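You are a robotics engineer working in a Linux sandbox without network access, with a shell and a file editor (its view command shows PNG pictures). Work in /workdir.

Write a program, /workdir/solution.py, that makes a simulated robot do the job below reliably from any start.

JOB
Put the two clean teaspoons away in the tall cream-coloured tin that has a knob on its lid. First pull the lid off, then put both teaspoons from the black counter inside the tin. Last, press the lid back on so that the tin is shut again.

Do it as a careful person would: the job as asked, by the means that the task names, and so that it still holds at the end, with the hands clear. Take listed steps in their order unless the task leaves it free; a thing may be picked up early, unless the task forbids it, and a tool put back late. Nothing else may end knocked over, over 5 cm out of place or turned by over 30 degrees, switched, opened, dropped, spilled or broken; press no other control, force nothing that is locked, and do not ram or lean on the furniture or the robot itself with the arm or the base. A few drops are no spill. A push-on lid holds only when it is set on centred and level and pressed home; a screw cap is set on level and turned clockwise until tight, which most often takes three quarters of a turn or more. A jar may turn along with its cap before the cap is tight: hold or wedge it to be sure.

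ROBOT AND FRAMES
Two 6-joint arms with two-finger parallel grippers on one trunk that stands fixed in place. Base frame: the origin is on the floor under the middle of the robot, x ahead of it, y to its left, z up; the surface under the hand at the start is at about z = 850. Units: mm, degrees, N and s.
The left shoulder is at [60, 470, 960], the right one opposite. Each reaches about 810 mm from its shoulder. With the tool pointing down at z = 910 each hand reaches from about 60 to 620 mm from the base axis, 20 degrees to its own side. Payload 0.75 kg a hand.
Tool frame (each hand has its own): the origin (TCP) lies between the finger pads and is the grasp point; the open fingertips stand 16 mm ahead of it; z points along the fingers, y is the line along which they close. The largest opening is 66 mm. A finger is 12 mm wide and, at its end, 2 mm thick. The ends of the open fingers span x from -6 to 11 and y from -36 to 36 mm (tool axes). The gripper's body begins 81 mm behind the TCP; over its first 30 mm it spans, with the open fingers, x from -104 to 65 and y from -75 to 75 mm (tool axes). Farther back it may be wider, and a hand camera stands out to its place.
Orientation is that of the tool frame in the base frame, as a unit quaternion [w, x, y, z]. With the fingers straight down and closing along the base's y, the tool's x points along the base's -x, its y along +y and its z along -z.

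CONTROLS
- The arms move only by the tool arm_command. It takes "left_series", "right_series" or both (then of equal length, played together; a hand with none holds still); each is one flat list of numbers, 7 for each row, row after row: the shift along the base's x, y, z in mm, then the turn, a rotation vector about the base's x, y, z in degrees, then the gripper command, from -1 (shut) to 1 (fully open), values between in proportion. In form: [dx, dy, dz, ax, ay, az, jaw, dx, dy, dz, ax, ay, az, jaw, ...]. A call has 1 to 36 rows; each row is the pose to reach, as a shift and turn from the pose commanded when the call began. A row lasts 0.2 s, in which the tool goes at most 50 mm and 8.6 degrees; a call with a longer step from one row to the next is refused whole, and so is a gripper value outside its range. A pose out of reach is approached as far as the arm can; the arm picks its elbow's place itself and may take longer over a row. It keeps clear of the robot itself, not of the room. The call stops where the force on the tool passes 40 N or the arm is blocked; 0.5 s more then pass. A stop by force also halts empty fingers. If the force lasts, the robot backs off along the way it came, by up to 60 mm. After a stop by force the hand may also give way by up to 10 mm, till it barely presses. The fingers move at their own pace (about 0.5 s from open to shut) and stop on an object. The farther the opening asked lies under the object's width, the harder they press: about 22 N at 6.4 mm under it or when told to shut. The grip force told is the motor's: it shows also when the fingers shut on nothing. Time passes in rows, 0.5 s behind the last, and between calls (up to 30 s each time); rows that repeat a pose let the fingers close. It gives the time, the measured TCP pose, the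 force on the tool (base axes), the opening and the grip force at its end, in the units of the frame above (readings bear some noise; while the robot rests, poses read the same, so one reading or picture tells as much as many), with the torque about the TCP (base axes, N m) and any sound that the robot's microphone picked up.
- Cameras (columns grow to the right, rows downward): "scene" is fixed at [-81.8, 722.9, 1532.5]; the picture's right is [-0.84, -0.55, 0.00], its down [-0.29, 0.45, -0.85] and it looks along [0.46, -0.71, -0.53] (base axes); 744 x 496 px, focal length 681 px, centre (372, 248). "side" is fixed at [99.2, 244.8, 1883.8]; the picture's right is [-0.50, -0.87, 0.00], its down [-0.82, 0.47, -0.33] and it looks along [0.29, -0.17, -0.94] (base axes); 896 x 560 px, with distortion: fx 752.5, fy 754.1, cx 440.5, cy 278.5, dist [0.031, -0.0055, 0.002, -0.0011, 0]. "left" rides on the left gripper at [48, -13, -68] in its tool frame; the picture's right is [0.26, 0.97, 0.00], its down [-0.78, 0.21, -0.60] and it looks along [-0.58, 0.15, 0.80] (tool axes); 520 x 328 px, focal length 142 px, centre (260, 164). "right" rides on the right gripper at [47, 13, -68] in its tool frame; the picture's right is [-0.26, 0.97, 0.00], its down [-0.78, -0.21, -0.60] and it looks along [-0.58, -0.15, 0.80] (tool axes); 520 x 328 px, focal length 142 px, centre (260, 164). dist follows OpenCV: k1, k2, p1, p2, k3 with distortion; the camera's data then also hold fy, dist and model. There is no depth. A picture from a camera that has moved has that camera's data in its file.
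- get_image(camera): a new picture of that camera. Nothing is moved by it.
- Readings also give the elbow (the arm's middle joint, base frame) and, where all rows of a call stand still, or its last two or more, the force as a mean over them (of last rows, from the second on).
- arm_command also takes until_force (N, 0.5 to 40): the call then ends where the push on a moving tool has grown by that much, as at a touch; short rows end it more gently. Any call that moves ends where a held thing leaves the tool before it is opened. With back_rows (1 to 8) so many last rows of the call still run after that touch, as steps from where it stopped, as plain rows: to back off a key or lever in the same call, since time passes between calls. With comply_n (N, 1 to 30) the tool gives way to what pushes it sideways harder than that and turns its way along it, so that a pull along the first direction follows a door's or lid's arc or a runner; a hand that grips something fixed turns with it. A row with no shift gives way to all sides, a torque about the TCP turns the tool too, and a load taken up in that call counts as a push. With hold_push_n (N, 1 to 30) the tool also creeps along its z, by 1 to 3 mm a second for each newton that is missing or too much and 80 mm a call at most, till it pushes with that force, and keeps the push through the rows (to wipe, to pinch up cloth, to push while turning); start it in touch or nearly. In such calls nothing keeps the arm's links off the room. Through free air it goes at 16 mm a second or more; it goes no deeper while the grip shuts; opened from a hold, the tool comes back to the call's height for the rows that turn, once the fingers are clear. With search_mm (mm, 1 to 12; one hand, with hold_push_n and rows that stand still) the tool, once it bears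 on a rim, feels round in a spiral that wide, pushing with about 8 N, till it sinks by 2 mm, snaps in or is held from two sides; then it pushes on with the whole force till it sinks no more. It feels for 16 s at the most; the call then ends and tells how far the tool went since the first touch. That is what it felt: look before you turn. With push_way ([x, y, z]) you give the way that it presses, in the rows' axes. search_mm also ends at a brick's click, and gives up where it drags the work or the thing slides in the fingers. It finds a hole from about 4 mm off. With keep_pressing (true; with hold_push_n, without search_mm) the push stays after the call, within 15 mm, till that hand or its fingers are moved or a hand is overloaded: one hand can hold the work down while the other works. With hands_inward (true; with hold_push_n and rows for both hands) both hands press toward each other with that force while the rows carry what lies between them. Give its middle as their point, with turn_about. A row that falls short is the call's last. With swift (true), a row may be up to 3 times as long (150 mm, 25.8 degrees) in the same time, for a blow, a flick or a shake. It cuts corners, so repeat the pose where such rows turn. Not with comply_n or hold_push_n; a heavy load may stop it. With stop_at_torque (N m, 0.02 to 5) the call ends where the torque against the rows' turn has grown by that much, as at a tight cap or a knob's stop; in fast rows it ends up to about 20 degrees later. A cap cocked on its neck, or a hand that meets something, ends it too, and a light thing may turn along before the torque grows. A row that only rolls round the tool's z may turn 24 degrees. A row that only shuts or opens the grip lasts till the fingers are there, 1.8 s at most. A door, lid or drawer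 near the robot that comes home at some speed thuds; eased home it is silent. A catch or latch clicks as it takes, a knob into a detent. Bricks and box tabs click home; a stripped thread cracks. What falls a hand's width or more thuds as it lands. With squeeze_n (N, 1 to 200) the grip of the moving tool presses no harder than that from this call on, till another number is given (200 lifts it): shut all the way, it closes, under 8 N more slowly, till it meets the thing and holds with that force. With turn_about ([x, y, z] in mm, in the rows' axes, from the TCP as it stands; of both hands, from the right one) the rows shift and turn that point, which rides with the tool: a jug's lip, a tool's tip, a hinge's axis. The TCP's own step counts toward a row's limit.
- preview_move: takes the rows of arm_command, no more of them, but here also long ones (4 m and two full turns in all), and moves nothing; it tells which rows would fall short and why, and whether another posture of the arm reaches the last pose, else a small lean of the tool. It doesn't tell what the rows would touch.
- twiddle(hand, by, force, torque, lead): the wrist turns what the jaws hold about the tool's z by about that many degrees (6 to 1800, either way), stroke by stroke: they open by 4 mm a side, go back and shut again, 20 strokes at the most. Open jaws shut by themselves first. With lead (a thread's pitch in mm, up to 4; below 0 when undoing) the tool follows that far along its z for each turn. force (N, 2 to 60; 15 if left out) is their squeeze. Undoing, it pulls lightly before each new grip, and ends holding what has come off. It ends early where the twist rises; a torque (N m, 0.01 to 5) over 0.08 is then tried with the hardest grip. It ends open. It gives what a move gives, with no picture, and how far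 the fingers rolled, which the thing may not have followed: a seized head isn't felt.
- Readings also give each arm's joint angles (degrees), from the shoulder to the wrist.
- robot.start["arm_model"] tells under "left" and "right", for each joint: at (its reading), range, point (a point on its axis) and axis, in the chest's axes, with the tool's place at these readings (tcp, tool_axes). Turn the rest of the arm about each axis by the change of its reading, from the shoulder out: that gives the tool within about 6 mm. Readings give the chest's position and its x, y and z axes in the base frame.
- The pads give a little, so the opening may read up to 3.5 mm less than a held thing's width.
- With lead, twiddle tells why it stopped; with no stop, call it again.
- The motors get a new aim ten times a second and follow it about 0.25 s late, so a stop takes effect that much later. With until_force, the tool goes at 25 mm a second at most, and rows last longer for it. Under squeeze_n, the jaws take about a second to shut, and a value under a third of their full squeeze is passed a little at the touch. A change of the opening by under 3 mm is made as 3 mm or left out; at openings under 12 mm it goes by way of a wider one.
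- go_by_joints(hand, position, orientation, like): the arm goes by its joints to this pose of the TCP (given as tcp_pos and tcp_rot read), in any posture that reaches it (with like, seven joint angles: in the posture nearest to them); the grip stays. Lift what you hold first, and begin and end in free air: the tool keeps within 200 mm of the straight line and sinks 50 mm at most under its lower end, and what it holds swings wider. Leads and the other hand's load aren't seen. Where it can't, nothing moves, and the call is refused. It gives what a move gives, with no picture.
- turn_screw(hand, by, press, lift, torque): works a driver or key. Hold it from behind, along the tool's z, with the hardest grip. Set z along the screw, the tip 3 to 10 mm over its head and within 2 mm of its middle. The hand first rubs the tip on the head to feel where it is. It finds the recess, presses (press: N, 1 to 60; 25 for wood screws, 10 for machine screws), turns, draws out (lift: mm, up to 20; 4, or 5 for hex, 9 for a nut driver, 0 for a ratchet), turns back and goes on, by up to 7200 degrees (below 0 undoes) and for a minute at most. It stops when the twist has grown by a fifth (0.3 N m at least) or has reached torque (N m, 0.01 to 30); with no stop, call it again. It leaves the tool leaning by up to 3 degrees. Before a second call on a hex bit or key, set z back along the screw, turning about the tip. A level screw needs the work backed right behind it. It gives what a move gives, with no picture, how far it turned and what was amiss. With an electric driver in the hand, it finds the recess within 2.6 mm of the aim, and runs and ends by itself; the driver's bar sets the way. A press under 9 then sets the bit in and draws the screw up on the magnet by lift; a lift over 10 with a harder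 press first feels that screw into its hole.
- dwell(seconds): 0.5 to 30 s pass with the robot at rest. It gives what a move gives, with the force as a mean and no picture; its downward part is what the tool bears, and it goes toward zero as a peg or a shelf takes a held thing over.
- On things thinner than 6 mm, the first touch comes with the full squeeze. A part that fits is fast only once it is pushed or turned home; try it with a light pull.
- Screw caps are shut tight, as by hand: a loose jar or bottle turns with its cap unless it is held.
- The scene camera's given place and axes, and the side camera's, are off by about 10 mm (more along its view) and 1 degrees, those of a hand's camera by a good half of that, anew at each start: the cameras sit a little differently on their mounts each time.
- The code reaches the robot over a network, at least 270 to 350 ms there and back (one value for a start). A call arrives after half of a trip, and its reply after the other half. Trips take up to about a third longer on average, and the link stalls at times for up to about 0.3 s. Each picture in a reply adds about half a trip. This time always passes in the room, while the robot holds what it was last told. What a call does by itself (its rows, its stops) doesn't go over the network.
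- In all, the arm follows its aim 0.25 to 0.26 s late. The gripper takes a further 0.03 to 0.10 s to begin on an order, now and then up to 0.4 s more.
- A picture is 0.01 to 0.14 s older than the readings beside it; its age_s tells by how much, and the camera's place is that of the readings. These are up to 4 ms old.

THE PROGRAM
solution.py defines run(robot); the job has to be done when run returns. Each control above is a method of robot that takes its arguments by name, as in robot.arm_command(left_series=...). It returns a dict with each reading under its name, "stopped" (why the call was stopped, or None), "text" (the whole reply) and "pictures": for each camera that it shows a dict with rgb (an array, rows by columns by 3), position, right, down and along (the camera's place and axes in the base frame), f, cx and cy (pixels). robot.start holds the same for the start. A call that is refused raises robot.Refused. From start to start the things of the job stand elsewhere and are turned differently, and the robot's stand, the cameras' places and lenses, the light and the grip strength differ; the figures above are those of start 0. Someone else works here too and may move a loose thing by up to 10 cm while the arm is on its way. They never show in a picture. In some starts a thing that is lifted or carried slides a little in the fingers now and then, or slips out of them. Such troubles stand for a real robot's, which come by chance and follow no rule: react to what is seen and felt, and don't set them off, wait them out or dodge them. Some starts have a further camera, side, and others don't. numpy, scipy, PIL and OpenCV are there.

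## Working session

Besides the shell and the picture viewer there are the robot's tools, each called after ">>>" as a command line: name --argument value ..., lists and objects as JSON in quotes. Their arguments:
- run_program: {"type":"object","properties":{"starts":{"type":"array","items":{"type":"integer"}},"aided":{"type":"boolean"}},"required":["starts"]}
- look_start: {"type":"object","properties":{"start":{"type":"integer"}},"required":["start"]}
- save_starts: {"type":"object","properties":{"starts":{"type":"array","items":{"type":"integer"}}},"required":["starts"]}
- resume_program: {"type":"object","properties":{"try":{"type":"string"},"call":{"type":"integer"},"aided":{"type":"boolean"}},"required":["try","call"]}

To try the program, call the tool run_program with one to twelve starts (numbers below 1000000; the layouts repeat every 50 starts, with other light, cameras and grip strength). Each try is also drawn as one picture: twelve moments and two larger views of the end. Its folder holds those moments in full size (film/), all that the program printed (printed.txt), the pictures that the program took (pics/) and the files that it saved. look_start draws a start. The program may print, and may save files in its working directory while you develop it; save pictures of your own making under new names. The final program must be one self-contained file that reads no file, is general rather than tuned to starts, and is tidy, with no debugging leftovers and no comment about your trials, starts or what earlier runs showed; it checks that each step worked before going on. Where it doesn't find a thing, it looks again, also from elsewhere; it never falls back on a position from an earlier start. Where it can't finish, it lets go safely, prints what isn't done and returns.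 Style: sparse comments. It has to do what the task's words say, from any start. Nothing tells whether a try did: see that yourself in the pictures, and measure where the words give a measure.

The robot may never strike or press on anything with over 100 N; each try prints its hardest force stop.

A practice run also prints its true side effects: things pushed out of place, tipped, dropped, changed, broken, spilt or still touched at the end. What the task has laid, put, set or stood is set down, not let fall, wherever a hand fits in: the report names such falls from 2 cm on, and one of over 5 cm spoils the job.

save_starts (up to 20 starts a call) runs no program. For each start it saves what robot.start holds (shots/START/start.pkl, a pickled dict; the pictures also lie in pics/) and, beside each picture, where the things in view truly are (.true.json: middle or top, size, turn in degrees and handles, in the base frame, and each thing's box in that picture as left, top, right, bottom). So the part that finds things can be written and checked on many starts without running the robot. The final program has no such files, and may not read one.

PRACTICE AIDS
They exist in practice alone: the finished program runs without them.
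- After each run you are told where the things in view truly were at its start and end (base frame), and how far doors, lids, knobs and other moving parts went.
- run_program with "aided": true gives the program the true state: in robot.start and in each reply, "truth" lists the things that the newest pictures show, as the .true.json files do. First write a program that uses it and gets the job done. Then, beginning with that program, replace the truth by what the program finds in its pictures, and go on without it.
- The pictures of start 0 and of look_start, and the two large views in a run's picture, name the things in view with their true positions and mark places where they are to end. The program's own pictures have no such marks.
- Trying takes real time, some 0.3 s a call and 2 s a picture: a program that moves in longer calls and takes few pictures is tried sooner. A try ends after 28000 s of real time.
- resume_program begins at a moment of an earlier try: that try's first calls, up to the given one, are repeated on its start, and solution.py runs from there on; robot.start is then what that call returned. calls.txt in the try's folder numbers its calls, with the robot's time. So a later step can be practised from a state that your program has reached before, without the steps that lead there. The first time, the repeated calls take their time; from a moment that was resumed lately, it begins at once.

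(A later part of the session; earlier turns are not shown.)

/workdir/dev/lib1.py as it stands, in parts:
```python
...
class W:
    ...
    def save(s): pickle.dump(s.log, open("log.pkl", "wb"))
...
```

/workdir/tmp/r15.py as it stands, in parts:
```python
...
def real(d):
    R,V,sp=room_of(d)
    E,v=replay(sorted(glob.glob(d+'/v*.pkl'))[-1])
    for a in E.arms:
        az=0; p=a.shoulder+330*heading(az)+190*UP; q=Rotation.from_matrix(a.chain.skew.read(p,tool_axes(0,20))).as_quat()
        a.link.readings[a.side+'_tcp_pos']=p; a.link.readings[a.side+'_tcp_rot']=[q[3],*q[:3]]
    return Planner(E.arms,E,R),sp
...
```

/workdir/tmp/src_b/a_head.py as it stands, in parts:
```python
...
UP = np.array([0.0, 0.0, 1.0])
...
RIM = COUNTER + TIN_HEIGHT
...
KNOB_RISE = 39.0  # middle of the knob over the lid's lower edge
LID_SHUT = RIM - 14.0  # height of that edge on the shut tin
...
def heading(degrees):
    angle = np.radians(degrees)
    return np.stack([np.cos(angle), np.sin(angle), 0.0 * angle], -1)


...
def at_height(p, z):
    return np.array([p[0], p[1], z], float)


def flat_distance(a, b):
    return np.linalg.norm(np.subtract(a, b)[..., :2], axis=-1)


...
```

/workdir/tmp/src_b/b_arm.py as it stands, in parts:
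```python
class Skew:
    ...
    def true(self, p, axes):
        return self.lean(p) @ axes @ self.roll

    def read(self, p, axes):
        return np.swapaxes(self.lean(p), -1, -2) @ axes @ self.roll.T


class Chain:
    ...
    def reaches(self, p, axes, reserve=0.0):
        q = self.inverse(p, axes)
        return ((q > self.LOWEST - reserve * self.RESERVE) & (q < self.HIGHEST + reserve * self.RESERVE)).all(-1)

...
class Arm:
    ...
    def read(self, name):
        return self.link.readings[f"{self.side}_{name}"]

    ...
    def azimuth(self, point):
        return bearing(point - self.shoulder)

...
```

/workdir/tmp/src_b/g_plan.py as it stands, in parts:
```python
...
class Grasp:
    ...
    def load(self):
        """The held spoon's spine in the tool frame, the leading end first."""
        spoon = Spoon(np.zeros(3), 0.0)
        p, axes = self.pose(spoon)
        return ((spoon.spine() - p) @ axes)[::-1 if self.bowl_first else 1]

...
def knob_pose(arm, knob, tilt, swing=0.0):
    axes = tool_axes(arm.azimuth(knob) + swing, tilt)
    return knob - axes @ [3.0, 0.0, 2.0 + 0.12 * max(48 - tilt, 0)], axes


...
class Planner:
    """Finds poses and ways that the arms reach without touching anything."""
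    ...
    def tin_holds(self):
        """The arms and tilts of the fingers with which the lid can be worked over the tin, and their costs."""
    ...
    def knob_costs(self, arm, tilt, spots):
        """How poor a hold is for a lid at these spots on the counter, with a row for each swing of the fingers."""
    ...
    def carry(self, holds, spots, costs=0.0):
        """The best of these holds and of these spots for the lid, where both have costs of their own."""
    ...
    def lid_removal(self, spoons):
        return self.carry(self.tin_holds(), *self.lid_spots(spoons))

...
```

```bash
cd /workdir && cat src/f_room.py; cat tmp/r31.py; cat dev/load.py; ls runs/061_start1080/film runs/061_start1080/pics | head -150 | tr '\n' ' '
```

```text
def surface(corners, spacing=16.0):
    """Points all over the faces of a box."""
    low, high = corners.min(0), corners.max(0)
    points = box(*(np.linspace(a, b, math.ceil((b - a) / spacing) + 1) for a, b in zip(low, high)))
    return points[((points == low) | (points == high)).any(1)]


HAND = np.vstack([surface(block) for block in HAND_BLOCKS])


def finger_points(opening):
    rings = np.stack([finger_hull(opening, side).reshape(4, 4, 3) for side in (1, -1)])
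    parts = np.linspace(0.0, 1.0, 4)[:, None, None, None, None]
    return ((1 - parts) * rings[:, :-1] + parts * rings[:, 1:]).reshape(-1, 3)


def placed(points, p, axes):
    """Points of the tool frame in the base frame, for one pose or many."""
    return p[..., None, :] + points @ np.swapaxes(axes, -1, -2)


def post_gap(points, centre, radius, top, hollow=False):
    """Distance from a cylinder that stands on the counter; below zero inside it."""
    out, above = flat_distance(points, centre) - radius, points[..., 2] - top
    out = np.abs(out) if hollow else out
    return np.hypot(np.maximum(out, 0), np.maximum(above, 0)) + np.minimum(np.maximum(out, above), 0)


def rod_gap(points, a, b):
    part = np.clip((points - a) @ (b - a) / ((b - a) @ (b - a)), 0, 1)
    return np.linalg.norm(points - a - part[..., None] * (b - a), axis=-1)


class Room:
    """What is in the way: the tin, its lid, and all space through which no view has seen bare counter."""

    CELL = 8.0

    def __init__(self):
        self.cells = grid(np.arange(272.0, 900, self.CELL), np.arange(-800.0, 801, self.CELL),
                          np.arange(COUNTER + 4, COUNTER + 165, self.CELL))
        self.seen, self.empty = np.zeros((2, *self.cells.shape[:3]), bool)
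        self.space = np.zeros(self.cells.shape[:2])  # radius of bare counter that one view showed about each place
        self.distance = None
        self.tin = None
        self.lid = None  # its lower edge's middle, while it is not in a hand

    @staticmethod
    def things(view):
        """The pixels that are brighter, more coloured or more speckled than the counter."""
        def solid(mask):
            mask = cv2.morphologyEx(mask.astype(np.uint8) | view.hidden, cv2.MORPH_CLOSE, disc(6))
            _, patches, stats, _ = cv2.connectedComponentsWithStats(1 - mask)
            return mask | (stats[patches, cv2.CC_STAT_AREA] < 1200)

        plain = (view.bright > 1.7) | (np.abs(view.warm) > 0.24) | (np.abs(view.green) > 0.095)
        plain = cv2.morphologyEx(plain.astype(np.uint8), cv2.MORPH_OPEN, disc(1))
        level = np.log(view.bright)
        fine, coarse = (cv2.GaussianBlur(level, (0, 0), blur) for blur in (0.7, 2.0))
        grain = ndimage.median_filter(np.abs(fine - coarse), 9)
        speckled = grain > 2.4 * np.median(grain[(view.hidden == 0) & (np.abs(level) < 0.27)])
        speckled = cv2.morphologyEx(speckled.astype(np.uint8), cv2.MORPH_OPEN, disc(2))
        return cv2.dilate(solid(plain), disc(2)) | cv2.erode(solid(plain | speckled), disc(2))

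    def carve(self, view):
        thing = self.things(view)
        uv = view.project(self.cells)
        shown = view.shows(uv) & (np.linalg.norm(self.cells - view.position, axis=-1) < 4.2 * view.focal[0])
        cell = np.rint(uv[shown]).astype(int)
        empty = np.zeros_like(shown)
        empty[shown] = thing[cell[:, 1], cell[:, 0]] == 0
        self.seen |= shown & (view.tool is not None)
        self.empty |= empty
        space = ndimage.distance_transform_edt(np.pad(empty[..., 0], 1))[1:-1, 1:-1]
        self.space = np.maximum(self.space, self.CELL * space)
        self.distance = None

    def forget(self, centre, radius):
        self.empty[flat_distance(self.cells[:, :, 0], centre) < radius] = True
        self.distance = None

    def clutter(self):
        """Cells of the things that stand up from the counter, with what overhangs their foot."""
        doubtful = self.seen & ~self.empty
        filled = np.logical_and.accumulate(doubtful, axis=2)
        filled &= ndimage.binary_opening(filled[..., 3], np.ones((2, 2)))[..., None]
        return ndimage.binary_dilation(filled, np.ones((3, 3, 1)), iterations=2, mask=doubtful)

    def spots(self, stride):
        return self.cells[::stride, ::stride, 0].reshape(-1, 3) - 4 * UP

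    def nearest_cell(self, points):
        inside = np.clip(np.nan_to_num(points), self.cells[0, 0, 0], self.cells[-1, -1, -1])
        index = np.rint((inside - self.cells[0, 0, 0]) / self.CELL).astype(int)
        return tuple(np.moveaxis(index, -1, 0)), np.linalg.norm(points - inside, axis=-1)

    def bare(self, points):
        """Radius of bare counter about places on it."""
        return np.minimum(self.space[self.nearest_cell(points)[0][:2]], self.tin_gap(points))

    def clutter_gap(self, points):
        if self.distance is None:
            clutter = self.clutter()
            self.distance = self.CELL * np.where(clutter, 0.5 - ndimage.distance_transform_edt(clutter),
                                                 ndimage.distance_transform_edt(~clutter) - 0.5)
        cell, beyond = self.nearest_cell(points)
        return np.where(beyond > 0, np.hypot(np.maximum(self.distance[cell], 0), beyond), self.distance[cell])

    def tin_gap(self, points, hollow=False):
        """Distance from the tin and from its lid."""
        gap = np.full(points.shape[:-1], np.inf)
        if self.tin is not None:
            gap = post_gap(points, self.tin, TIN_RADIUS, RIM, hollow)
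        if self.lid is not None:
            gap = np.minimum(gap, post_gap(points, self.lid, LID_RADIUS, self.lid[2] + 24))
            gap = np.minimum(gap, post_gap(points, self.lid, 10.0, self.lid[2] + 44))
        return gap

    def gap(self, points):
        return np.minimum(self.clutter_gap(points), self.tin_gap(points))


exec(open('/workdir/tmp/r15.py').read().split("if __name__=='__main__':\n    P")[0])
OBJ=(((330,0),37,110),((350,-360),45,46),((598,-412),60,90),((750,500),80,68))
def cases(P,sp,rng):
    sh=sp[0].middle-[410,200,850]
    for k in (0,1):
        for a in range(0,360,30):
            s=Spoon(sp[k].middle+rng.uniform(55,100)*heading(a+rng.uniform(-15,15)),sp[k].yaw+rng.uniform(-12,12))
            S=s.spine()
            g=min([flat_distance(S,np.array([*c,850.])+sh).min()-r for c,r,h in OBJ]+[flat_distance(S,P.room.tin).min()-53,flat_distance(S,P.room.lid).min()-56])
            yield k,a,s,g
def true_gap(P,sp,arm,grasp,s):
    sh=sp[0].middle-[410,200,850]; p,axes=grasp.pose(s)
    pts=placed(np.vstack([HAND,finger_points(SPOON_OPENING)]),np.array([over(arm,p,r) for r in (0,35,70,100)]),axes)
    return min(post_gap(pts,np.array([*c,850.])+sh,r,850+h).min() for c,r,h in OBJ)
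if __name__=='__main__':
  rng=np.random.default_rng(0); C={}
  for d in sorted(sum((glob.glob(f'runs/{r}*') for r in sys.argv[1:]),[]))[::2]:
    P,sp=real(d); R=P.room
    R.lid=at_height(R.tin,LID_SHUT); R.lid=P.lid_removal(sp).spot
    cache={}; P.drop=lambda arm,g,f=P.drop:cache[arm.side,g] if (arm.side,g) in cache else cache.setdefault((arm.side,g),f(arm,g))
    out=''
    for k,a,s,g in cases(P,sp,rng):
        if g<18: c=' '
        else:
            try:
                pk=P.pick(s,[]); c='d' if pk.stage else '.'
                if true_gap(P,sp,pk.arm,pk.grasp,s)<8: c='!'
            except Failure: c='X'
        out+=c+('|' if a==330 else ''); C[c]=C.get(c,0)+1
    print(d[5:],(sp[0].middle-[410,200,850])[:2],out,flush=True)
  print(C)
import os, sys, glob, json, pickle
_cwd=os.getcwd(); os.chdir('/workdir/tmp')
for _f in sorted(glob.glob('/workdir/src/[a-z]_*.py')):
    exec(compile(open(_f).read(),_f,'exec'),globals())
    if _f.endswith('a_head.py'): exec(open('/workdir/src/dbg.py').read(),globals())
os.chdir(_cwd)
sys.path[:0]=['/workdir','/workdir/dev']
from common import start, loadpic, truth, qR
from mont import mont
def draw(view, pts, col=(255,0,0), im=None, k=1, g=0.7):
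    if im is None: im=cv2.resize((255*np.clip((view.rgb-4)/255,0,1)**g).astype(np.uint8),None,fx=k,fy=k,interpolation=cv2.INTER_CUBIC)
    if len(pts):
        for p in (view.project(pts)+.5)*k-.5:
            if np.abs(p).max()<5000: cv2.circle(im,(int(round(p[0])),int(round(p[1]))),0 if k<2 else 1,col,-1)
    return im
def replay(f):
    """Eyes, View for a recorded picture."""
    name, picture, r, mounts, neutral, count = pickle.load(open(f,'rb'))
    class Rb: start=dict(r, pictures={'left':picture,'right':picture})
    L=Link(Rb); arms=[Arm(L,s) for s in('left','right')]; E=Eyes(L,arms); E.mounts=mounts; E.neutrals={k:list(np.reshape(neutral.get(k,[]),(-1,3))) for k in ('left','right','scene','side')}
    if isinstance(count,tuple):
        for a,k in zip(arms,count[1]):
            a.chain.skew=Skew(a.shoulder,k if k.ndim==1 else np.zeros(3))
            if k.ndim==2: a.chain.skew.roll=k
    global record; record=lambda *a:None
    v=E.look(name,picture); v.name=name; v.truth=r.get('truth'); v.file=f
    return E,v
def views(run): return [replay(f)[1] for f in sorted(glob.glob(f'/workdir/runs/{run}/v*.pkl'))]
def masked(v,k=1):
    im=draw(v,[],k=1); c,_=cv2.findContours(v.hidden,cv2.RETR_LIST,cv2.CHAIN_APPROX_SIMPLE); cv2.drawContours(im,c,-1,(0,255,255),1); return cv2.resize(im,None,fx=k,fy=k,interpolation=cv2.INTER_AREA)
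runs/061_start1080/film: 00_0s.png 01_27s.png 02_53s.png 03_100s.png 04_129s.png 05_177s.png 06_226s.png 07_289s.png 08_360s.png 09_469s.png 10_578s.png 11_664s.png  runs/061_start1080/pics: 000_left.json 000_left.png 000_right.json 000_right.png 000_scene.json 000_scene.png 000_side.json 000_side.png 005_left.json 005_left.png 007_left.json 007_left.png 009_left.json 009_left.png 016_right.json 016_right.png 018_right.json 018_right.png 020_right.json 020_right.png 024_left.json 024_left.png 027_left.json 027_left.png 029_left.json 029_left.png 032_left.json 032_left.png 036_right.json 036_right.png 038_right.json 038_right.png 041_right.json 041_right.png 043_right.json 043_right.png 046_scene.json 046_scene.png 047_side.json 047_side.png 050_left.json 050_left.png 052_left.json 052_left.png 056_right.json 056_right.png 059_right.json 059_right.png 063_right.json 063_right.png 066_left.json 066_left.png 067_left.json 067_left.png 069_right.json 069_right.png 071_right.json 071_right.png 074_right.json 074_right.png 078_right.json 078_right.png 081_left.json 081_left.png 082_right.json 082_right.png 084_right.json 084_right.png 095_right.json 095_right.png 098_right.json 098_right.png 103_left.json 103_left.png 105_right.json 105_right.png 106_right.json 106_right.png 109_left.json 109_left.png 111_left.json 111_left.png 125_right.json 125_right.png 133_left.json 133_left.png 134_left.json 134_left.png 135_right.json 135_right.png 140_right.json 140_right.png 143_left.json 143_left.png 144_left.json 144_left.png 146_right.json 146_right.png 148_right.json 148_right.png 163_left.json 163_left.png 173_right.json 173_right.png 174_left.json 174_left.png 175_right.json 175_right.png 177_right.json 177_right.png 179_right.json 179_right.png 182_left.json 182_left.png 183_left.json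 183_left.png 185_right.json 185_right.png 187_right.json 187_right.png 189_right.json 189_right.png 191_right.json 191_right.png 195_right.json 195_right.png 207_right.json 207_right.png 209_left.json 209_left.png 211_left.json 211_left.png 213_left.json 213_left.png 216_left.json 
```

```bash
cd /workdir && cat tmp/r15.py | head -40; cat runs/061_start1080/pics/000_scene.json; python3 - <<'E'
from PIL import Image
ims=[Image.open(f'/workdir/runs/061_start1080/film/{n}.png') for n in ('07_289s','08_360s')]
print(ims[0].size)
W,H=ims[0].size
o=Image.new('RGB',(2*W,H)); o.paste(ims[0],(0,0)); o.paste(ims[1],(W,0)); o.save('/workdir/tmp/s.png')
E
sed -n 170,225p runs/061_start1080/calls.txt | tr '\n' ';'
```

```text
exec(open('/workdir/tmp/r12.py').read().split("if __name__")[0])
def real(d):
    R,V,sp=room_of(d)
    E,v=replay(sorted(glob.glob(d+'/v*.pkl'))[-1])
    for a in E.arms:
        az=0; p=a.shoulder+330*heading(az)+190*UP; q=Rotation.from_matrix(a.chain.skew.read(p,tool_axes(0,20))).as_quat()
        a.link.readings[a.side+'_tcp_pos']=p; a.link.readings[a.side+'_tcp_rot']=[q[3],*q[:3]]
    return Planner(E.arms,E,R),sp
def pic(R,sp,k=5):
    H=R.clutter(); H=np.where(H.any(2),(H.shape[2]-H[...,::-1].argmax(2))*8,0); im=np.zeros((*H.shape,3),np.uint8); im[...,1]=np.clip(R.space*1.2,0,150); im[R.space>=70,2]=255; im[H>0]=np.stack([255+0*H,255-H*1.5,0*H],-1)[H>0]
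    im=cv2.resize(im[::-1,::-1],None,fx=k,fy=k,interpolation=cv2.INTER_NEAREST)
    px=lambda c:(int((804-c[1])*k/8),int((900-c[0])*k/8))
    sh=sp[0].middle-[410,200,850]
    for c,r,h in (((330,0),37,110),((350,-360),45,46),((598,-412),60,90),((750,500),80,68),((340,-215),25,68)):
        cv2.circle(im,px(np.array([*c,850.])+sh),int(r*k/8),(255,255,255),1)
    cv2.circle(im,px(R.tin),int(53*k/8),(255,255,0),2)
    for s in sp: cv2.line(im,px(s.place(0)),px(s.place(140)),(255,255,255),2)
    return im,px
if __name__=='__main__':
    P,sp=real('runs/028_start125'); R=P.room; im,px=pic(R,sp,8)
    a=P.arms[1]; S=R.spots(3)
    for s in S[R.bare(S)>=66]:
        g,sw=P.lid_approach(a,s,48)
        if g>-1e3: cv2.putText(im,f'{g:.0f}',(px(s)[0]-8,px(s)[1]+4),0,.38,(255,255,255))
    mont([im[:,400:]],1,'tmp/s.png')
{"position": [684.4, 776.0, 1467.0], "right": [-0.8855, 0.4646, 0.0], "down": [0.2318, 0.4419, -0.8666], "along": [-0.4026, -0.7674, -0.499], "f": 681.4, "cx": 372.0, "cy": 248.0, "age_s": 0.078}(640, 400)
170 332.7 s arm_command;171 334.3 s arm_command;172 338.2 s arm_command;173 339.6 s arm_command;174 342.9 s arm_command;175 343.2 s get_image;176 347.9 s arm_command;177 348.2 s get_image;178 351.0 s arm_command;179 351.4 s get_image;180 354.8 s arm_command;181 355.1 s get_image;182 359.7 s arm_command;183 360.1 s get_image;184 364.3 s arm_command;185 366.5 s arm_command;186 366.8 s get_image;187 369.7 s arm_command;188 370.0 s get_image;189 373.5 s arm_command;190 373.9 s get_image;191 378.5 s arm_command;192 378.8 s get_image;193 383.0 s arm_command;194 383.4 s get_image;195 383.9 s get_image;196 388.2 s arm_command;197 388.5 s get_image;198 392.1 s arm_command;199 392.4 s get_image;200 397.1 s arm_command;201 400.9 s arm_command;202 401.3 s get_image;203 404.9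 s arm_command;204 405.2 s get_image;205 408.9 s arm_command;206 414.4 s arm_command;207 414.7 s get_image;208 417.0 s arm_command;209 417.3 s get_image;210 420.3 s arm_command;211 420.6 s get_image;212 423.8 s arm_command;213 424.3 s get_image;214 427.1 s arm_command;215 431.0 s arm_command;216 431.3 s get_image;217 433.6 s arm_command;218 434.0 s get_image;219 437.0 s arm_command;220 437.3 s get_image;221 440.5 s arm_command;222 440.9 s get_image;223 443.7 s arm_command;224 444.0 s get_image;225 444.5 s get_image;
```

View /workdir/tmp/s.png

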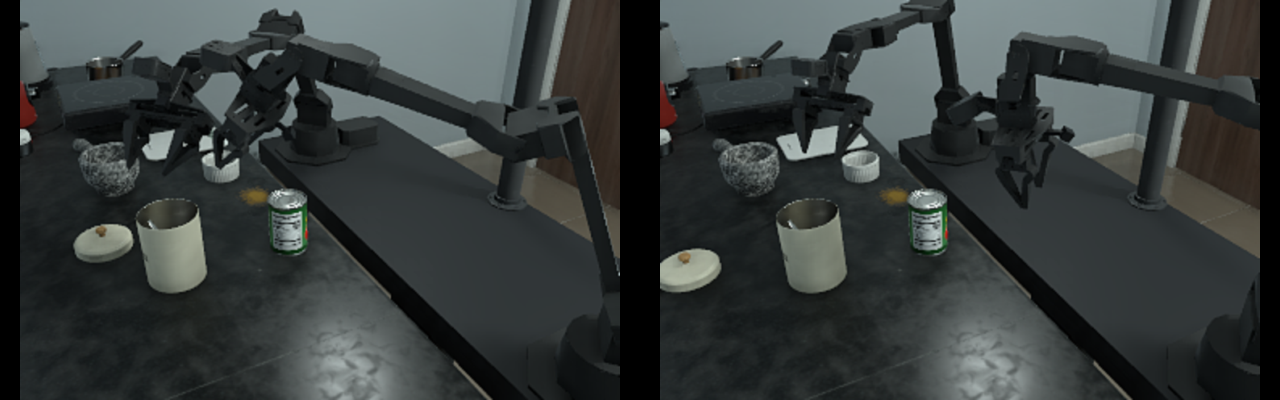

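```bash
cd /workdir && cat > tmp/r50.py <<'E'
exec(open('/workdir/tmp/r15.py').read().split("if __name__=='__main__':\n    P")[0])
c=json.load(open('/workdir/runs/061_start1080/pics/000_scene.json'))
def at(u,v,z):
    u=(u-20)*744/600; v=v*496/400
    d=np.array(c['along'])+(u-372)/c['f']*np.array(c['right'])+(v-248)/c['f']*np.array(c['down'])
    p=np.array(c['position']); return p+d*(z-p[2])/d[2]
print(at(101,230,888),at(684-640,257,888),at(168,214,985))
P,sp=real(sorted(glob.glob('/workdir/runs/060*'))[0])
xs=np.arange(860,300,-20.); ys=np.arange(400,-401,-20.)
for x in xs:
    row=''
    S=np.array([[x,y,850.] for y in ys])
    ok=np.zeros((2,len(S)),bool)
    for i,arm in enumerate(P.arms):
        for tilt in P.TILTS:
            for swing in P.SWINGS:
                p,axes=knob_pose(arm,S+KNOB_RISE*UP,tilt,swing)
                places=np.array([p,p+70*UP,p-70*axes[...,2]+10*UP,p+20*heading(arm.azimuth(p))])
                ok[i]|=arm.chain.reaches(places,axes).all(0)
    print(int(x),''.join(' LRB'[a+2*b] for a,b in ok.T))
E
python3 tmp/r50.py; grep -h "^carry\|carry " runs/059*/log.txt runs/060*/log.txt 2>/dev/null | head -60; ls runs/060_start1060 | head -20
```

```text
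[ 645.1 -208.   888. ] [ 749.5 -162.9  888. ] [544.  -42.3 985. ]
860                                          
840                                          
820                                          
800                                          
780 LLLLLL                             RRRRRR
760 LLLLLLLLL                       RRRRRRRRR
740 LLLLLLLLLLLL                 RRRRRRRRRRRR
720 LLLLLLLLLLLLLL             RRRRRRRRRRRRRR
700 LLLLLLLLLLLLLLLL         RRRRRRRRRRRRRRRR
680 LLLLLLLLLLLLLLLLL       RRRRRRRRRRRRRRRRR
660 LLLLLLLLLLLLLLLLLLL   RRRRRRRRRRRRRRRRRRR
640 LLLLLLLLLLLLLLLLLLLL RRRRRRRRRRRRRRRRRRRR
620 LLLLLLLLLLLLLLLLLLLLBRRRRRRRRRRRRRRRRRRRR
600 LLLLLLLLLLLLLLLLLLLBBBRRRRRRRRRRRRRRRRRRR
580 LLLLLLLLLLLLLLLLLLBBBBBRRRRRRRRRRRRRRRRRR
560 LLLLLLLLLLLLLLLLLBBBBBBBRRRRRRRRRRRRRRRRR
540 LLLLLLLLLLLLLLLLBBBBBBBBBRRRRRRRRRRRRRRRR
520 LLLLLLLLLLLLLLLBBBBBBBBBBBRRRRRRRRRRRRRRR
500 LLLLLLLLLLLLLLBBBBBBBBBBBBBRRRRRRRRRRRRRR
480 LLLLLLLLLLLLLBBBBBBBBBBBBBBRRRRRRRRRRRRRR
460 LLLLLLLLLLLLLBBBBBBBBBBBBBBBRRRRRRRRRRRRR
440 LLLLLLLLLLLLBBBBBBBBBBBBBBBBBRRRRRRRRRRRR
420 LLLLLLLLLLLLBBBBBBBBBBBBBBBBBRRRRRRRRRRRR
400 LLLLLLLLLLLBBBBBBBBBBBBBBBBBBBRRRRRRRRRRR
380 LLLLLLLLLLLBBBBBBBBBBBBBBBBBBBRRRRRRRRRRR
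360 LLLLLLLLLLBBBBBBBBBBBBBBBBBBBBBRRRRRRRRRR
340 LLLLLLLLLLBBBBBBBBBBBBBBBBBBBBBRRRRRRRRRR
320 LLLLLLLLLBBBBBBBBBBBBBBBBBBBBBBBRRRRRRRRR
calls.txt
dbg.txt
film
film.png
lag.txt
pics
printed.txt
solution.py
v001_left.pkl
v002_left.pkl
v003_left.pkl
v004_left.pkl
v005_right.pkl
v006_right.pkl
v007_right.pkl
v008_right.pkl
v009_scene.pkl
v010_side.pkl
v011_left.pkl
v012_left.pkl
```

```bash
cd /workdir && grep -h "carry " runs/059*/dbg.txt | head -8; cat > tmp/r51.py <<'E'
exec(open('/workdir/tmp/r15.py').read().split("if __name__=='__main__':\n    P")[0])
OBJ=(((330,0),37,110),((350,-360),45,46),((598,-412),60,90),((750,500),80,68))
def risk(P,sp,spot):
    sh=sp[0].middle-[410,200,850]
    D=np.array([spot+r*heading(a) for r in (60,80,100) for a in range(0,360,15)])
    g=np.min([flat_distance(D,np.array([*c,850.])+sh)-r for c,r,h in OBJ]+[flat_distance(D,P.room.tin)-53],0)-56
    D=D[(g>0)&(D[:,0]>330)]
    lid=P.room.lid; P.room.lid=None
    ok=np.zeros(len(D),bool); reach=ok.copy()
    for arm in P.arms:
        for tilt in P.TILTS: ok|=np.isfinite(P.knob_costs(arm,tilt,D)).any(0)
    reach=np.min([flat_distance(D,a.shoulder) for a in P.arms],0)<738
    P.room.lid=lid
    return len(D),(~ok).sum(),(~reach).sum()
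if __name__=='__main__':
  T=np.zeros(3)
  for d in sorted(sum((glob.glob(f'/workdir/runs/{r}*') for r in sys.argv[1:]),[])):
    P,sp=real(d); R=P.room
    R.lid=at_height(R.tin,LID_SHUT); c=P.lid_removal(sp)
    r=risk(P,sp,c.spot); T+=r
    print(d[-4:],'tin',R.tin[:2].round(),'spot',c.spot[:2],c.arm.side,c.tilt,c.swing,round(c.cost),'out',round(min(flat_distance(c.spot,a.shoulder) for a in P.arms)),r,flush=True)
  print(T)
E
time python3 tmp/r51.py 059 060
```

```text
carry right [ 656. -176.  850.] 48 -15 44.040495511862844
carry right [ 653.2 -180.6  850. ] 48 -15 21.265154995058715
carry left [680. 232. 850.] 51 0 26.724351594389184
carry left [660.7 205.4 850. ] 51 -15 9.390053653271082
carry left [584. 112. 850.] 48 0 18.99511396822331
carry left [584.4 100.6 850. ] 48 0 0.1451454125951841
carry right [ 632. -152.  850.] 54 15 27.403569047498532
carry right [ 636.7 -149.1  850. ] 54 15 11.25
1048 tin [546. -35.] spot [ 632. -176.] right 48 -15 39 out 643 (53, np.int64(6), np.int64(3))
1049 tin [607.  68.] spot [680. 232.] left 51 0 24 out 664 (65, np.int64(9), np.int64(10))
1050 tin [448. -19.] spot [584. 112.] left 48 0 19 out 634 (68, np.int64(0), np.int64(0))
1051 tin [569. -12.] spot [ 656. -152.] right 54 15 28 out 675 (59, np.int64(12), np.int64(12))
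no tin scene
1052 tin [550.  32.] spot [632. 184.] left 48 0 17 out 639 (64, np.int64(0), np.int64(1))
1053 tin [527.  36.] spot [656. 184.] left 48 0 20 out 661 (69, np.int64(5), np.int64(8))
1054 tin [637. 126.] spot [704. 304.] left 48 0 21 out 665 (68, np.int64(6), np.int64(10))
1055 tin [616.  98.] spot [704. 256.] left 51 0 23 out 679 (64, np.int64(14), np.int64(15))
1056 tin [556. -28.] spot [ 656. -176.] right 48 0 19 out 665 (65, np.int64(9), np.int64(9))
1057 tin [552.  19.] spot [632. 184.] left 51 0 23 out 639 (66, np.int64(1), np.int64(1))
1058 tin [571.  22.] spot [656. 184.] left 54 -15 30 out 661 (66, np.int64(8), np.int64(8))
1059 tin [594. 109.] spot [632. 280.] left 48 0 18 out 603 (64, np.int64(0), np.int64(0))
1060 tin [ 639. -112.] spot [ 632. -272.] right 54 -30 78 out 605 (35, np.int64(1), np.int64(0))
1061 tin [585. -50.] spot [ 680. -224.] right 51 0 24 out 667 (69, np.int64(10), np.int64(10))
1062 tin [ 606. -121.] spot [ 584. -272.] right 48 -30 104 out 560 (38, np.int64(9), np.int64(0))
1063 tin [629. 118.] spot [680. 280.] left 48 0 19 out 648 (63, np.int64(4), np.int64(4))
1064 tin [495. -83.] spot [ 656. -176.] right 48 15 21 out 665 (68, np.int64(9), np.int64(9))
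1065 tin [564.  19.] spot [656. 160.] left 51 -15 24 out 672 (62, np.int64(11), np.int64(12))
1066 tin [584.  79.] spot [680. 232.] left 48 0 18 out 664 (65, np.int64(9), np.int64(9))
1067 tin [645. 152.] spot [656. 328.] left 51 -15 24 out 613 (64, np.int64(0), np.int64(0))
1068 tin [502.  58.] spot [656. 184.] left 48 0 20 out 661 (70, np.int64(5), np.int64(8))
1069 tin [481.  72.] spot [608. 208.] left 48 0 19 out 607 (67, np.int64(0), np.int64(0))
1070 tin [574.  12.] spot [608. 184.] left 57 -15 33 out 618 (64, np.int64(0), np.int64(0))
1071 tin [571. -12.] spot [584. 160.] left 60 -15 45 out 609 (63, np.int64(0), np.int64(0))
[1499.  128.  129.]
real	3m21.761s
user	3m19.831s
sys	0m1.523s
```

```bash
cd /workdir && cat > tmp/r52.py <<'E'
exec(open('/workdir/tmp/r51.py').read().split("if __name__=='__main__':\n  T")[0])
base=Planner.lid_spots
if __name__=='__main__':
  W=((0.5,615),(1.0,615),(1.5,625))
  T=np.zeros((len(W),4))
  for d in sorted(sum((glob.glob(f'/workdir/runs/{r}*') for r in sys.argv[1:]),[])):
    P,sp=real(d); R=P.room
    R.lid=at_height(R.tin,LID_SHUT); spots,costs=base(P,sp); holds=P.tin_holds()
    out=np.min([flat_distance(spots,a.shoulder) for a in P.arms],0); s=''
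    for k,(w,lim) in enumerate(W):
        c=P.carry(holds,spots,costs+w*np.maximum(out-lim,0)); o=min(flat_distance(c.spot,a.shoulder) for a in P.arms)
        r=risk(P,sp,c.spot); c0=c.cost-w*max(o-lim,0); T[k]+=[*r,c0]
        s+=f' | {c.spot[:2].astype(int)} {c.arm.side[0]} {c.tilt} {c.swing:3d} c{c0:.0f} o{o:.0f} {int(r[1])}'
    print(d[-4:],R.tin[:2].astype(int),s,flush=True)
  print(T)
E
python3 tmp/r52.py 059 > tmp/o1.txt & python3 tmp/r52.py 060 > tmp/o2.txt; wait; cat tmp/o1.txt tmp/o2.txt
cat > tmp/r53.py <<'E'
exec(open('/workdir/tmp/r15.py').read().split("if __name__=='__main__':\n    P")[0])
P,sp=real(sorted(glob.glob('/workdir/runs/060*'))[0])
for x in np.arange(800,540,-20.):
    row=''
    for y in np.arange(300,-301,-20.):
        P.room.tin=np.array([x,y,RIM]); h=P.tin_holds(); row+=' LRB'[any(a.side=='left' for a,_ in h)+2*any(a.side=='right' for a,_ in h)]
    print(int(x),row)
E
python3 tmp/r53.py; ls shots | wc -l; cat shots/0/pics/*side.true.json 2>/dev/null| head -c 600; ls shots/0 shots/0/pics
```

```text
1048 [546 -35]  | [560 136] l 60 -15 c42 o601 0 | [560 136] l 60 -15 c42 o601 0 | [584 136] l 60 -15 c41 o621 0
1049 [607  68]  | [632 232] l 51 -15 c25 o620 0 | [632 256] l 51 -15 c28 o611 0 | [632 232] l 51 -15 c25 o620 0
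1050 [448 -19]  | [584 112] l 48   0 c19 o634 0 | [560 112] l 48 -15 c29 o615 0 | [584 136] l 48 -15 c26 o621 0
1051 [569 -12]  | [ 608 -176] r 54 -15 c29 o622 0 | [ 608 -200] r 54 -15 c35 o611 0 | [ 608 -176] r 54 -15 c29 o622 0
no tin scene
1052 [550  32]  | [560 208] l 48 -15 c20 o564 0 | [560 208] l 48 -15 c20 o564 0 | [608 184] l 48 -15 c19 o618 0
1053 [527  36]  | [632 280] l 48 -15 c29 o603 0 | [632 280] l 48 -15 c29 o603 0 | [656 280] l 48   0 c28 o625 0
1054 [637 126]  | [656 328] l 48 -15 c24 o613 0 | [656 328] l 48 -15 c24 o613 0 | [656 328] l 48 -15 c24 o613 0
1055 [616  98]  | [632 256] l 51 -15 c24 o611 0 | [632 256] l 51 -15 c24 o611 0 | [632 256] l 51 -15 c24 o611 0
1056 [556 -28]  | [ 608 -200] r 48 -15 c26 o611 0 | [ 608 -200] r 48 -15 c26 o611 0 | [ 632 -224] r 48   0 c22 o623 0
1057 [552  19]  | [608 184] l 51 -15 c24 o618 0 | [584 184] l 51 -15 c26 o597 0 | [608 184] l 51 -15 c24 o618 0
1058 [571  22]  | [608 208] l 54 -15 c31 o607 0 | [608 208] l 54 -15 c31 o607 0 | [608 208] l 54 -15 c31 o607 0
1059 [594 109]  | [632 280] l 48   0 c18 o603 0 | [632 280] l 48   0 c18 o603 0 | [632 280] l 48   0 c18 o603 0
[[775.    0.    0.  309.6]
 [785.    0.    0.  330.4]
 [781.    0.    0.  309.3]]
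1060 [ 639 -112]  | [ 632 -272] r 54 -30 c78 o605 1 | [ 632 -272] r 54 -30 c78 o605 1 | [ 632 -272] r 54 -30 c78 o605 1
1061 [585 -50]  | [ 632 -248] r 51 -15 c27 o614 0 | [ 632 -248] r 51 -15 c27 o614 0 | [ 632 -224] r 51 -15 c25 o623 0
1062 [ 606 -121]  | [ 584 -272] r 48 -30 c104 o560 9 | [ 584 -272] r 48 -30 c104 o560 9 | [ 584 -272] r 48 -30 c104 o560 9
1063 [629 118]  | [632 280] l 48 -15 c21 o603 0 | [632 280] l 48 -15 c21 o603 0 | [656 280] l 48 -15 c19 o626 0
1064 [495 -83]  | [ 632 -248] r 48 -15 c24 o614 0 | [ 632 -248] r 48 -15 c24 o614 0 | [ 632 -248] r 48 -15 c24 o614 0
1065 [564  19]  | [608 184] l 51 -15 c24 o618 0 | [584 184] l 51 -15 c26 o597 0 | [608 184] l 51 -15 c24 o618 0
1066 [584  79]  | [632 280] l 48   0 c21 o603 0 | [632 280] l 48   0 c21 o603 0 | [632 280] l 48   0 c21 o603 0
1067 [645 152]  | [656 328] l 51 -15 c24 o613 0 | [656 328] l 51 -15 c24 o613 0 | [656 328] l 51 -15 c24 o613 0
1068 [502  58]  | [656 304] l 48   0 c29 o619 0 | [656 304] l 48   0 c29 o619 0 | [656 280] l 48   0 c27 o626 0
1069 [481  72]  | [608 208] l 48   0 c19 o607 0 | [608 208] l 48   0 c19 o607 0 | [608 208] l 48   0 c19 o607 0
1070 [574  12]  | [608 184] l 57 -15 c33 o618 0 | [584 184] l 57 -15 c35 o597 0 | [608 184] l 57 -15 c33 o618 0
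1071 [571 -12]  | [584 160] l 60 -15 c45 o609 0 | [584 160] l 60 -15 c45 o609 0 | [584 160] l 60 -15 c45 o609 0
[[739.   10.    0.  448.4]
 [734.   10.    0.  452.3]
 [734.   10.    0.  442.8]]
800                                
780 LLL                         RRR
760 LLLLLL                   RRRRRR
740 LLLLLLLL               RRRRRRRR
720 LLLLLLLLLL           RRRRRRRRRR
700 LLLLLLLLLLLL       RRRRRRRRRRRR
680 LLLLLLLLLLLLL    RRRRRRRRRRRRRR
660 LLLLLLLLLLLLLLL RRRRRRRRRRRRRRR
640 LLLLLLLLLLLLLLLBRRRRRRRRRRRRRRR
620 LLLLLLLLLLLLLLBBBRRRRRRRRRRRRRR
600 LLLLLLLLLLLLLBBBBBRRRRRRRRRRRRR
580 LLLLLLLLLLLLBBBBBBBRRRRRRRRRRRR
560 LLLLLLLLLLLBBBBBBBBBRRRRRRRRRRR
150
{"time_s": 0.0, "things": [{"name": "tea canister", "centre": [448.0, -19.0, 917.0], "size": [106.0, 106.0, 135.0], "yaw": -178.0, "tilt": 0, "foot_top_z": [850.0, 985.0], "box": [444, 203, 521, 261]}, {"name": "teaspoon", "centre": [410.0, 200.0, 857.0], "size": [140.0, 29.0, 14.0], "yaw": -90.0, "tilt": 0, "foot_top_z": [850.0, 864.0], "handles": [[410.0, 219.0, 857.0]], "box": [315, 292, 404, 347]}, {"name": "teaspoon", "centre": [430.0, -190.0, 857.0], "size": [140.0, 29.0, 14.0], "yaw": -90.0, "tilt": 0, "foot_top_z": [850.0, 864.0], "handles": [[430.0, -171.0, 857.0]], "box": [545, 158, shots/0:
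pics
start.pkl

shots/0/pics:
000_left.json
000_left.png
000_left.true.json
000_right.json
000_right.png
000_right.true.json
000_scene.json
000_scene.png
000_scene.true.json
000_side.json
000_side.png
000_side.true.json
```

```bash
cd /workdir && cat > tmp/r54.py <<'E'
import json,glob,numpy as np
T=[]
for s in range(50):
    for f in glob.glob(f'/workdir/shots/{s}/pics/*.true.json'):
        t=[t for t in json.load(open(f))['things'] if t['name']=='tea canister']
        if t: T.append(t[0]['centre'][:2]); break
T=np.array(T); out=lambda p:np.hypot(p[...,0]-60,470-np.abs(p[...,1]))
print(len(T),np.sort(out(T)).round())
a=np.radians(np.arange(0,360,5)); 
for lim in (755,770,790,810):
  for rs in ((30,50,70,90),(60,80,100)):
    D=T[:,None,None]+np.array(rs)[:,None,None]*np.stack([np.cos(a),np.sin(a)],-1)
    print(lim,rs,(out(D)>lim).mean().round(3))
E
python3 tmp/r54.py; cat dev/sum.sh; for d in runs/059* runs/060* runs/04[2-8]*; do [ -f $d/dbg.txt ] && echo $d $(grep -c . $d/dbg.txt) $(grep TROUBLE $d/dbg.txt | cut -c8-60 | tr '\n' '|'); done | cut -c1-220
```

```text
50 [565. 579. 582. 595. 604. 605. 610. 614. 615. 624. 636. 638. 643. 645.
 648. 652. 654. 657. 664. 664. 666. 666. 667. 668. 669. 669. 670. 670.
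 672. 672. 675. 675. 676. 677. 678. 679. 679. 680. 681. 684. 685. 686.
 687. 688. 688. 690. 691. 693. 696. 701.]
755 (30, 50, 70, 90) 0.016
755 (60, 80, 100) 0.035
770 (30, 50, 70, 90) 0.004
770 (60, 80, 100) 0.011
790 (30, 50, 70, 90) 0.0
790 (60, 80, 100) 0.001
810 (30, 50, 70, 90) 0.0
810 (60, 80, 100) 0.0
#!/bin/bash
# usage: sum.sh run  -> key lines of each start
for d in /workdir/runs/$1*; do echo "== $(basename $d)"; grep -h "${2:-^detour\|^carry\|TROUBLE\|LIDERR\|held spoon\|^stow\|!!\|tight}" $d/dbg.txt | sed 's/array(//g; s/  */ /g; s/\[ /[/g; s/Grasp(station=//; s/bowl_first=//; s/lean=//; s/held spoon \[[^]]*\]//; s/(the readings are.*//; s/None//g; s/near,side,up//; s/\(\.[0-9]\)[0-9]\+/\1/g' | cut -c1-130; done
runs/059_start1048 299 stow_spoon a teaspoon is not where it was|
runs/059_start1049 232
runs/059_start1050 245
runs/059_start1051 239
runs/059_start1052 446 stow_spoon a teaspoon is not where it was| stow_spoon something slipped out of the left hand| close_tin something slipped out of the left hand|
runs/059_start1053 233
runs/059_start1054 257
runs/059_start1055 232
runs/059_start1056 237
runs/059_start1057 238
runs/059_start1058 314 stow_spoon a teaspoon is not where it was|
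runs/059_start1059 302 stow_spoon a teaspoon is not where it was|
runs/060_start1060 297 close_tin something slipped out of the right hand|
runs/060_start1061 315 stow_spoon something slipped out of the left hand|
runs/060_start1062 298 stow_spoon a teaspoon is not where it was|
runs/060_start1063 222
runs/060_start1064 302 stow_spoon the fingers missed a teaspoon|
runs/060_start1065 227
runs/060_start1066 242
runs/060_start1067 338 stow_spoon something slipped out of the left hand|
runs/060_start1068 226
runs/060_start1069 234
runs/060_start1070 241
runs/060_start1071 239
runs/042_start270 430 stow_spoon a teaspoon is not where it was| _close_tin something slipped out of the left hand|
runs/042_start277 302
runs/042_start287 365 _close_tin the lid is not where it was| _close_tin the lid is not where it was| _close_tin the lid is not where it was| _close_tin the lid is not where it was|
runs/043_start208 316
runs/043_start287 467 stow_spoon something slipped out of the left hand| stow_spoon a teaspoon is not where it was| stow_spoon something slipped out of the right hand|
runs/044_start275 278 stow_spoon a teaspoon is not where it was|
runs/044_start301 279 stow_spoon a teaspoon is not where it was|
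runs/044_start305 228
runs/044_start309 239
runs/044_start311 237
runs/044_start313 232
runs/044_start317 235
runs/044_start325 231
runs/044_start329 295 close_tin something slipped out of the right hand|
runs/044_start333 395 stow_spoon something slipped out of the left hand| stow_spoon something slipped out of the right hand| stow_spoon something slipped out of the left hand|
runs/044_start343 237
runs/044_start347 226
runs/046_start1012 225
runs/046_start1013 254
runs/046_start1014 232
runs/046_start1015 294
runs/046_start1016 229
runs/046_start1017 262
runs/046_start1018 226
runs/046_start1019 347 close_tin something slipped out of the left hand| close_tin something slipped out of the left hand|
runs/046_start1020 345 stow_spoon something slipped out of the right hand| stow_spoon something slipped out of the right hand|
runs/046_start1021 283 stow_spoon a teaspoon is not where it was|
runs/046_start1022 235
runs/046_start1023 353 stow_spoon a teaspoon is not where it was| stow_spoon the left arm was stopped|
runs/048_start381 248
runs/048_start411 259
runs/048_start438 75 open_tin there is no way to carry the lid| open_tin there is no way to carry the lid| open_tin there is no way to carry the lid| open_tin there is no way to carry the lid|
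runs/048_start481 250
```

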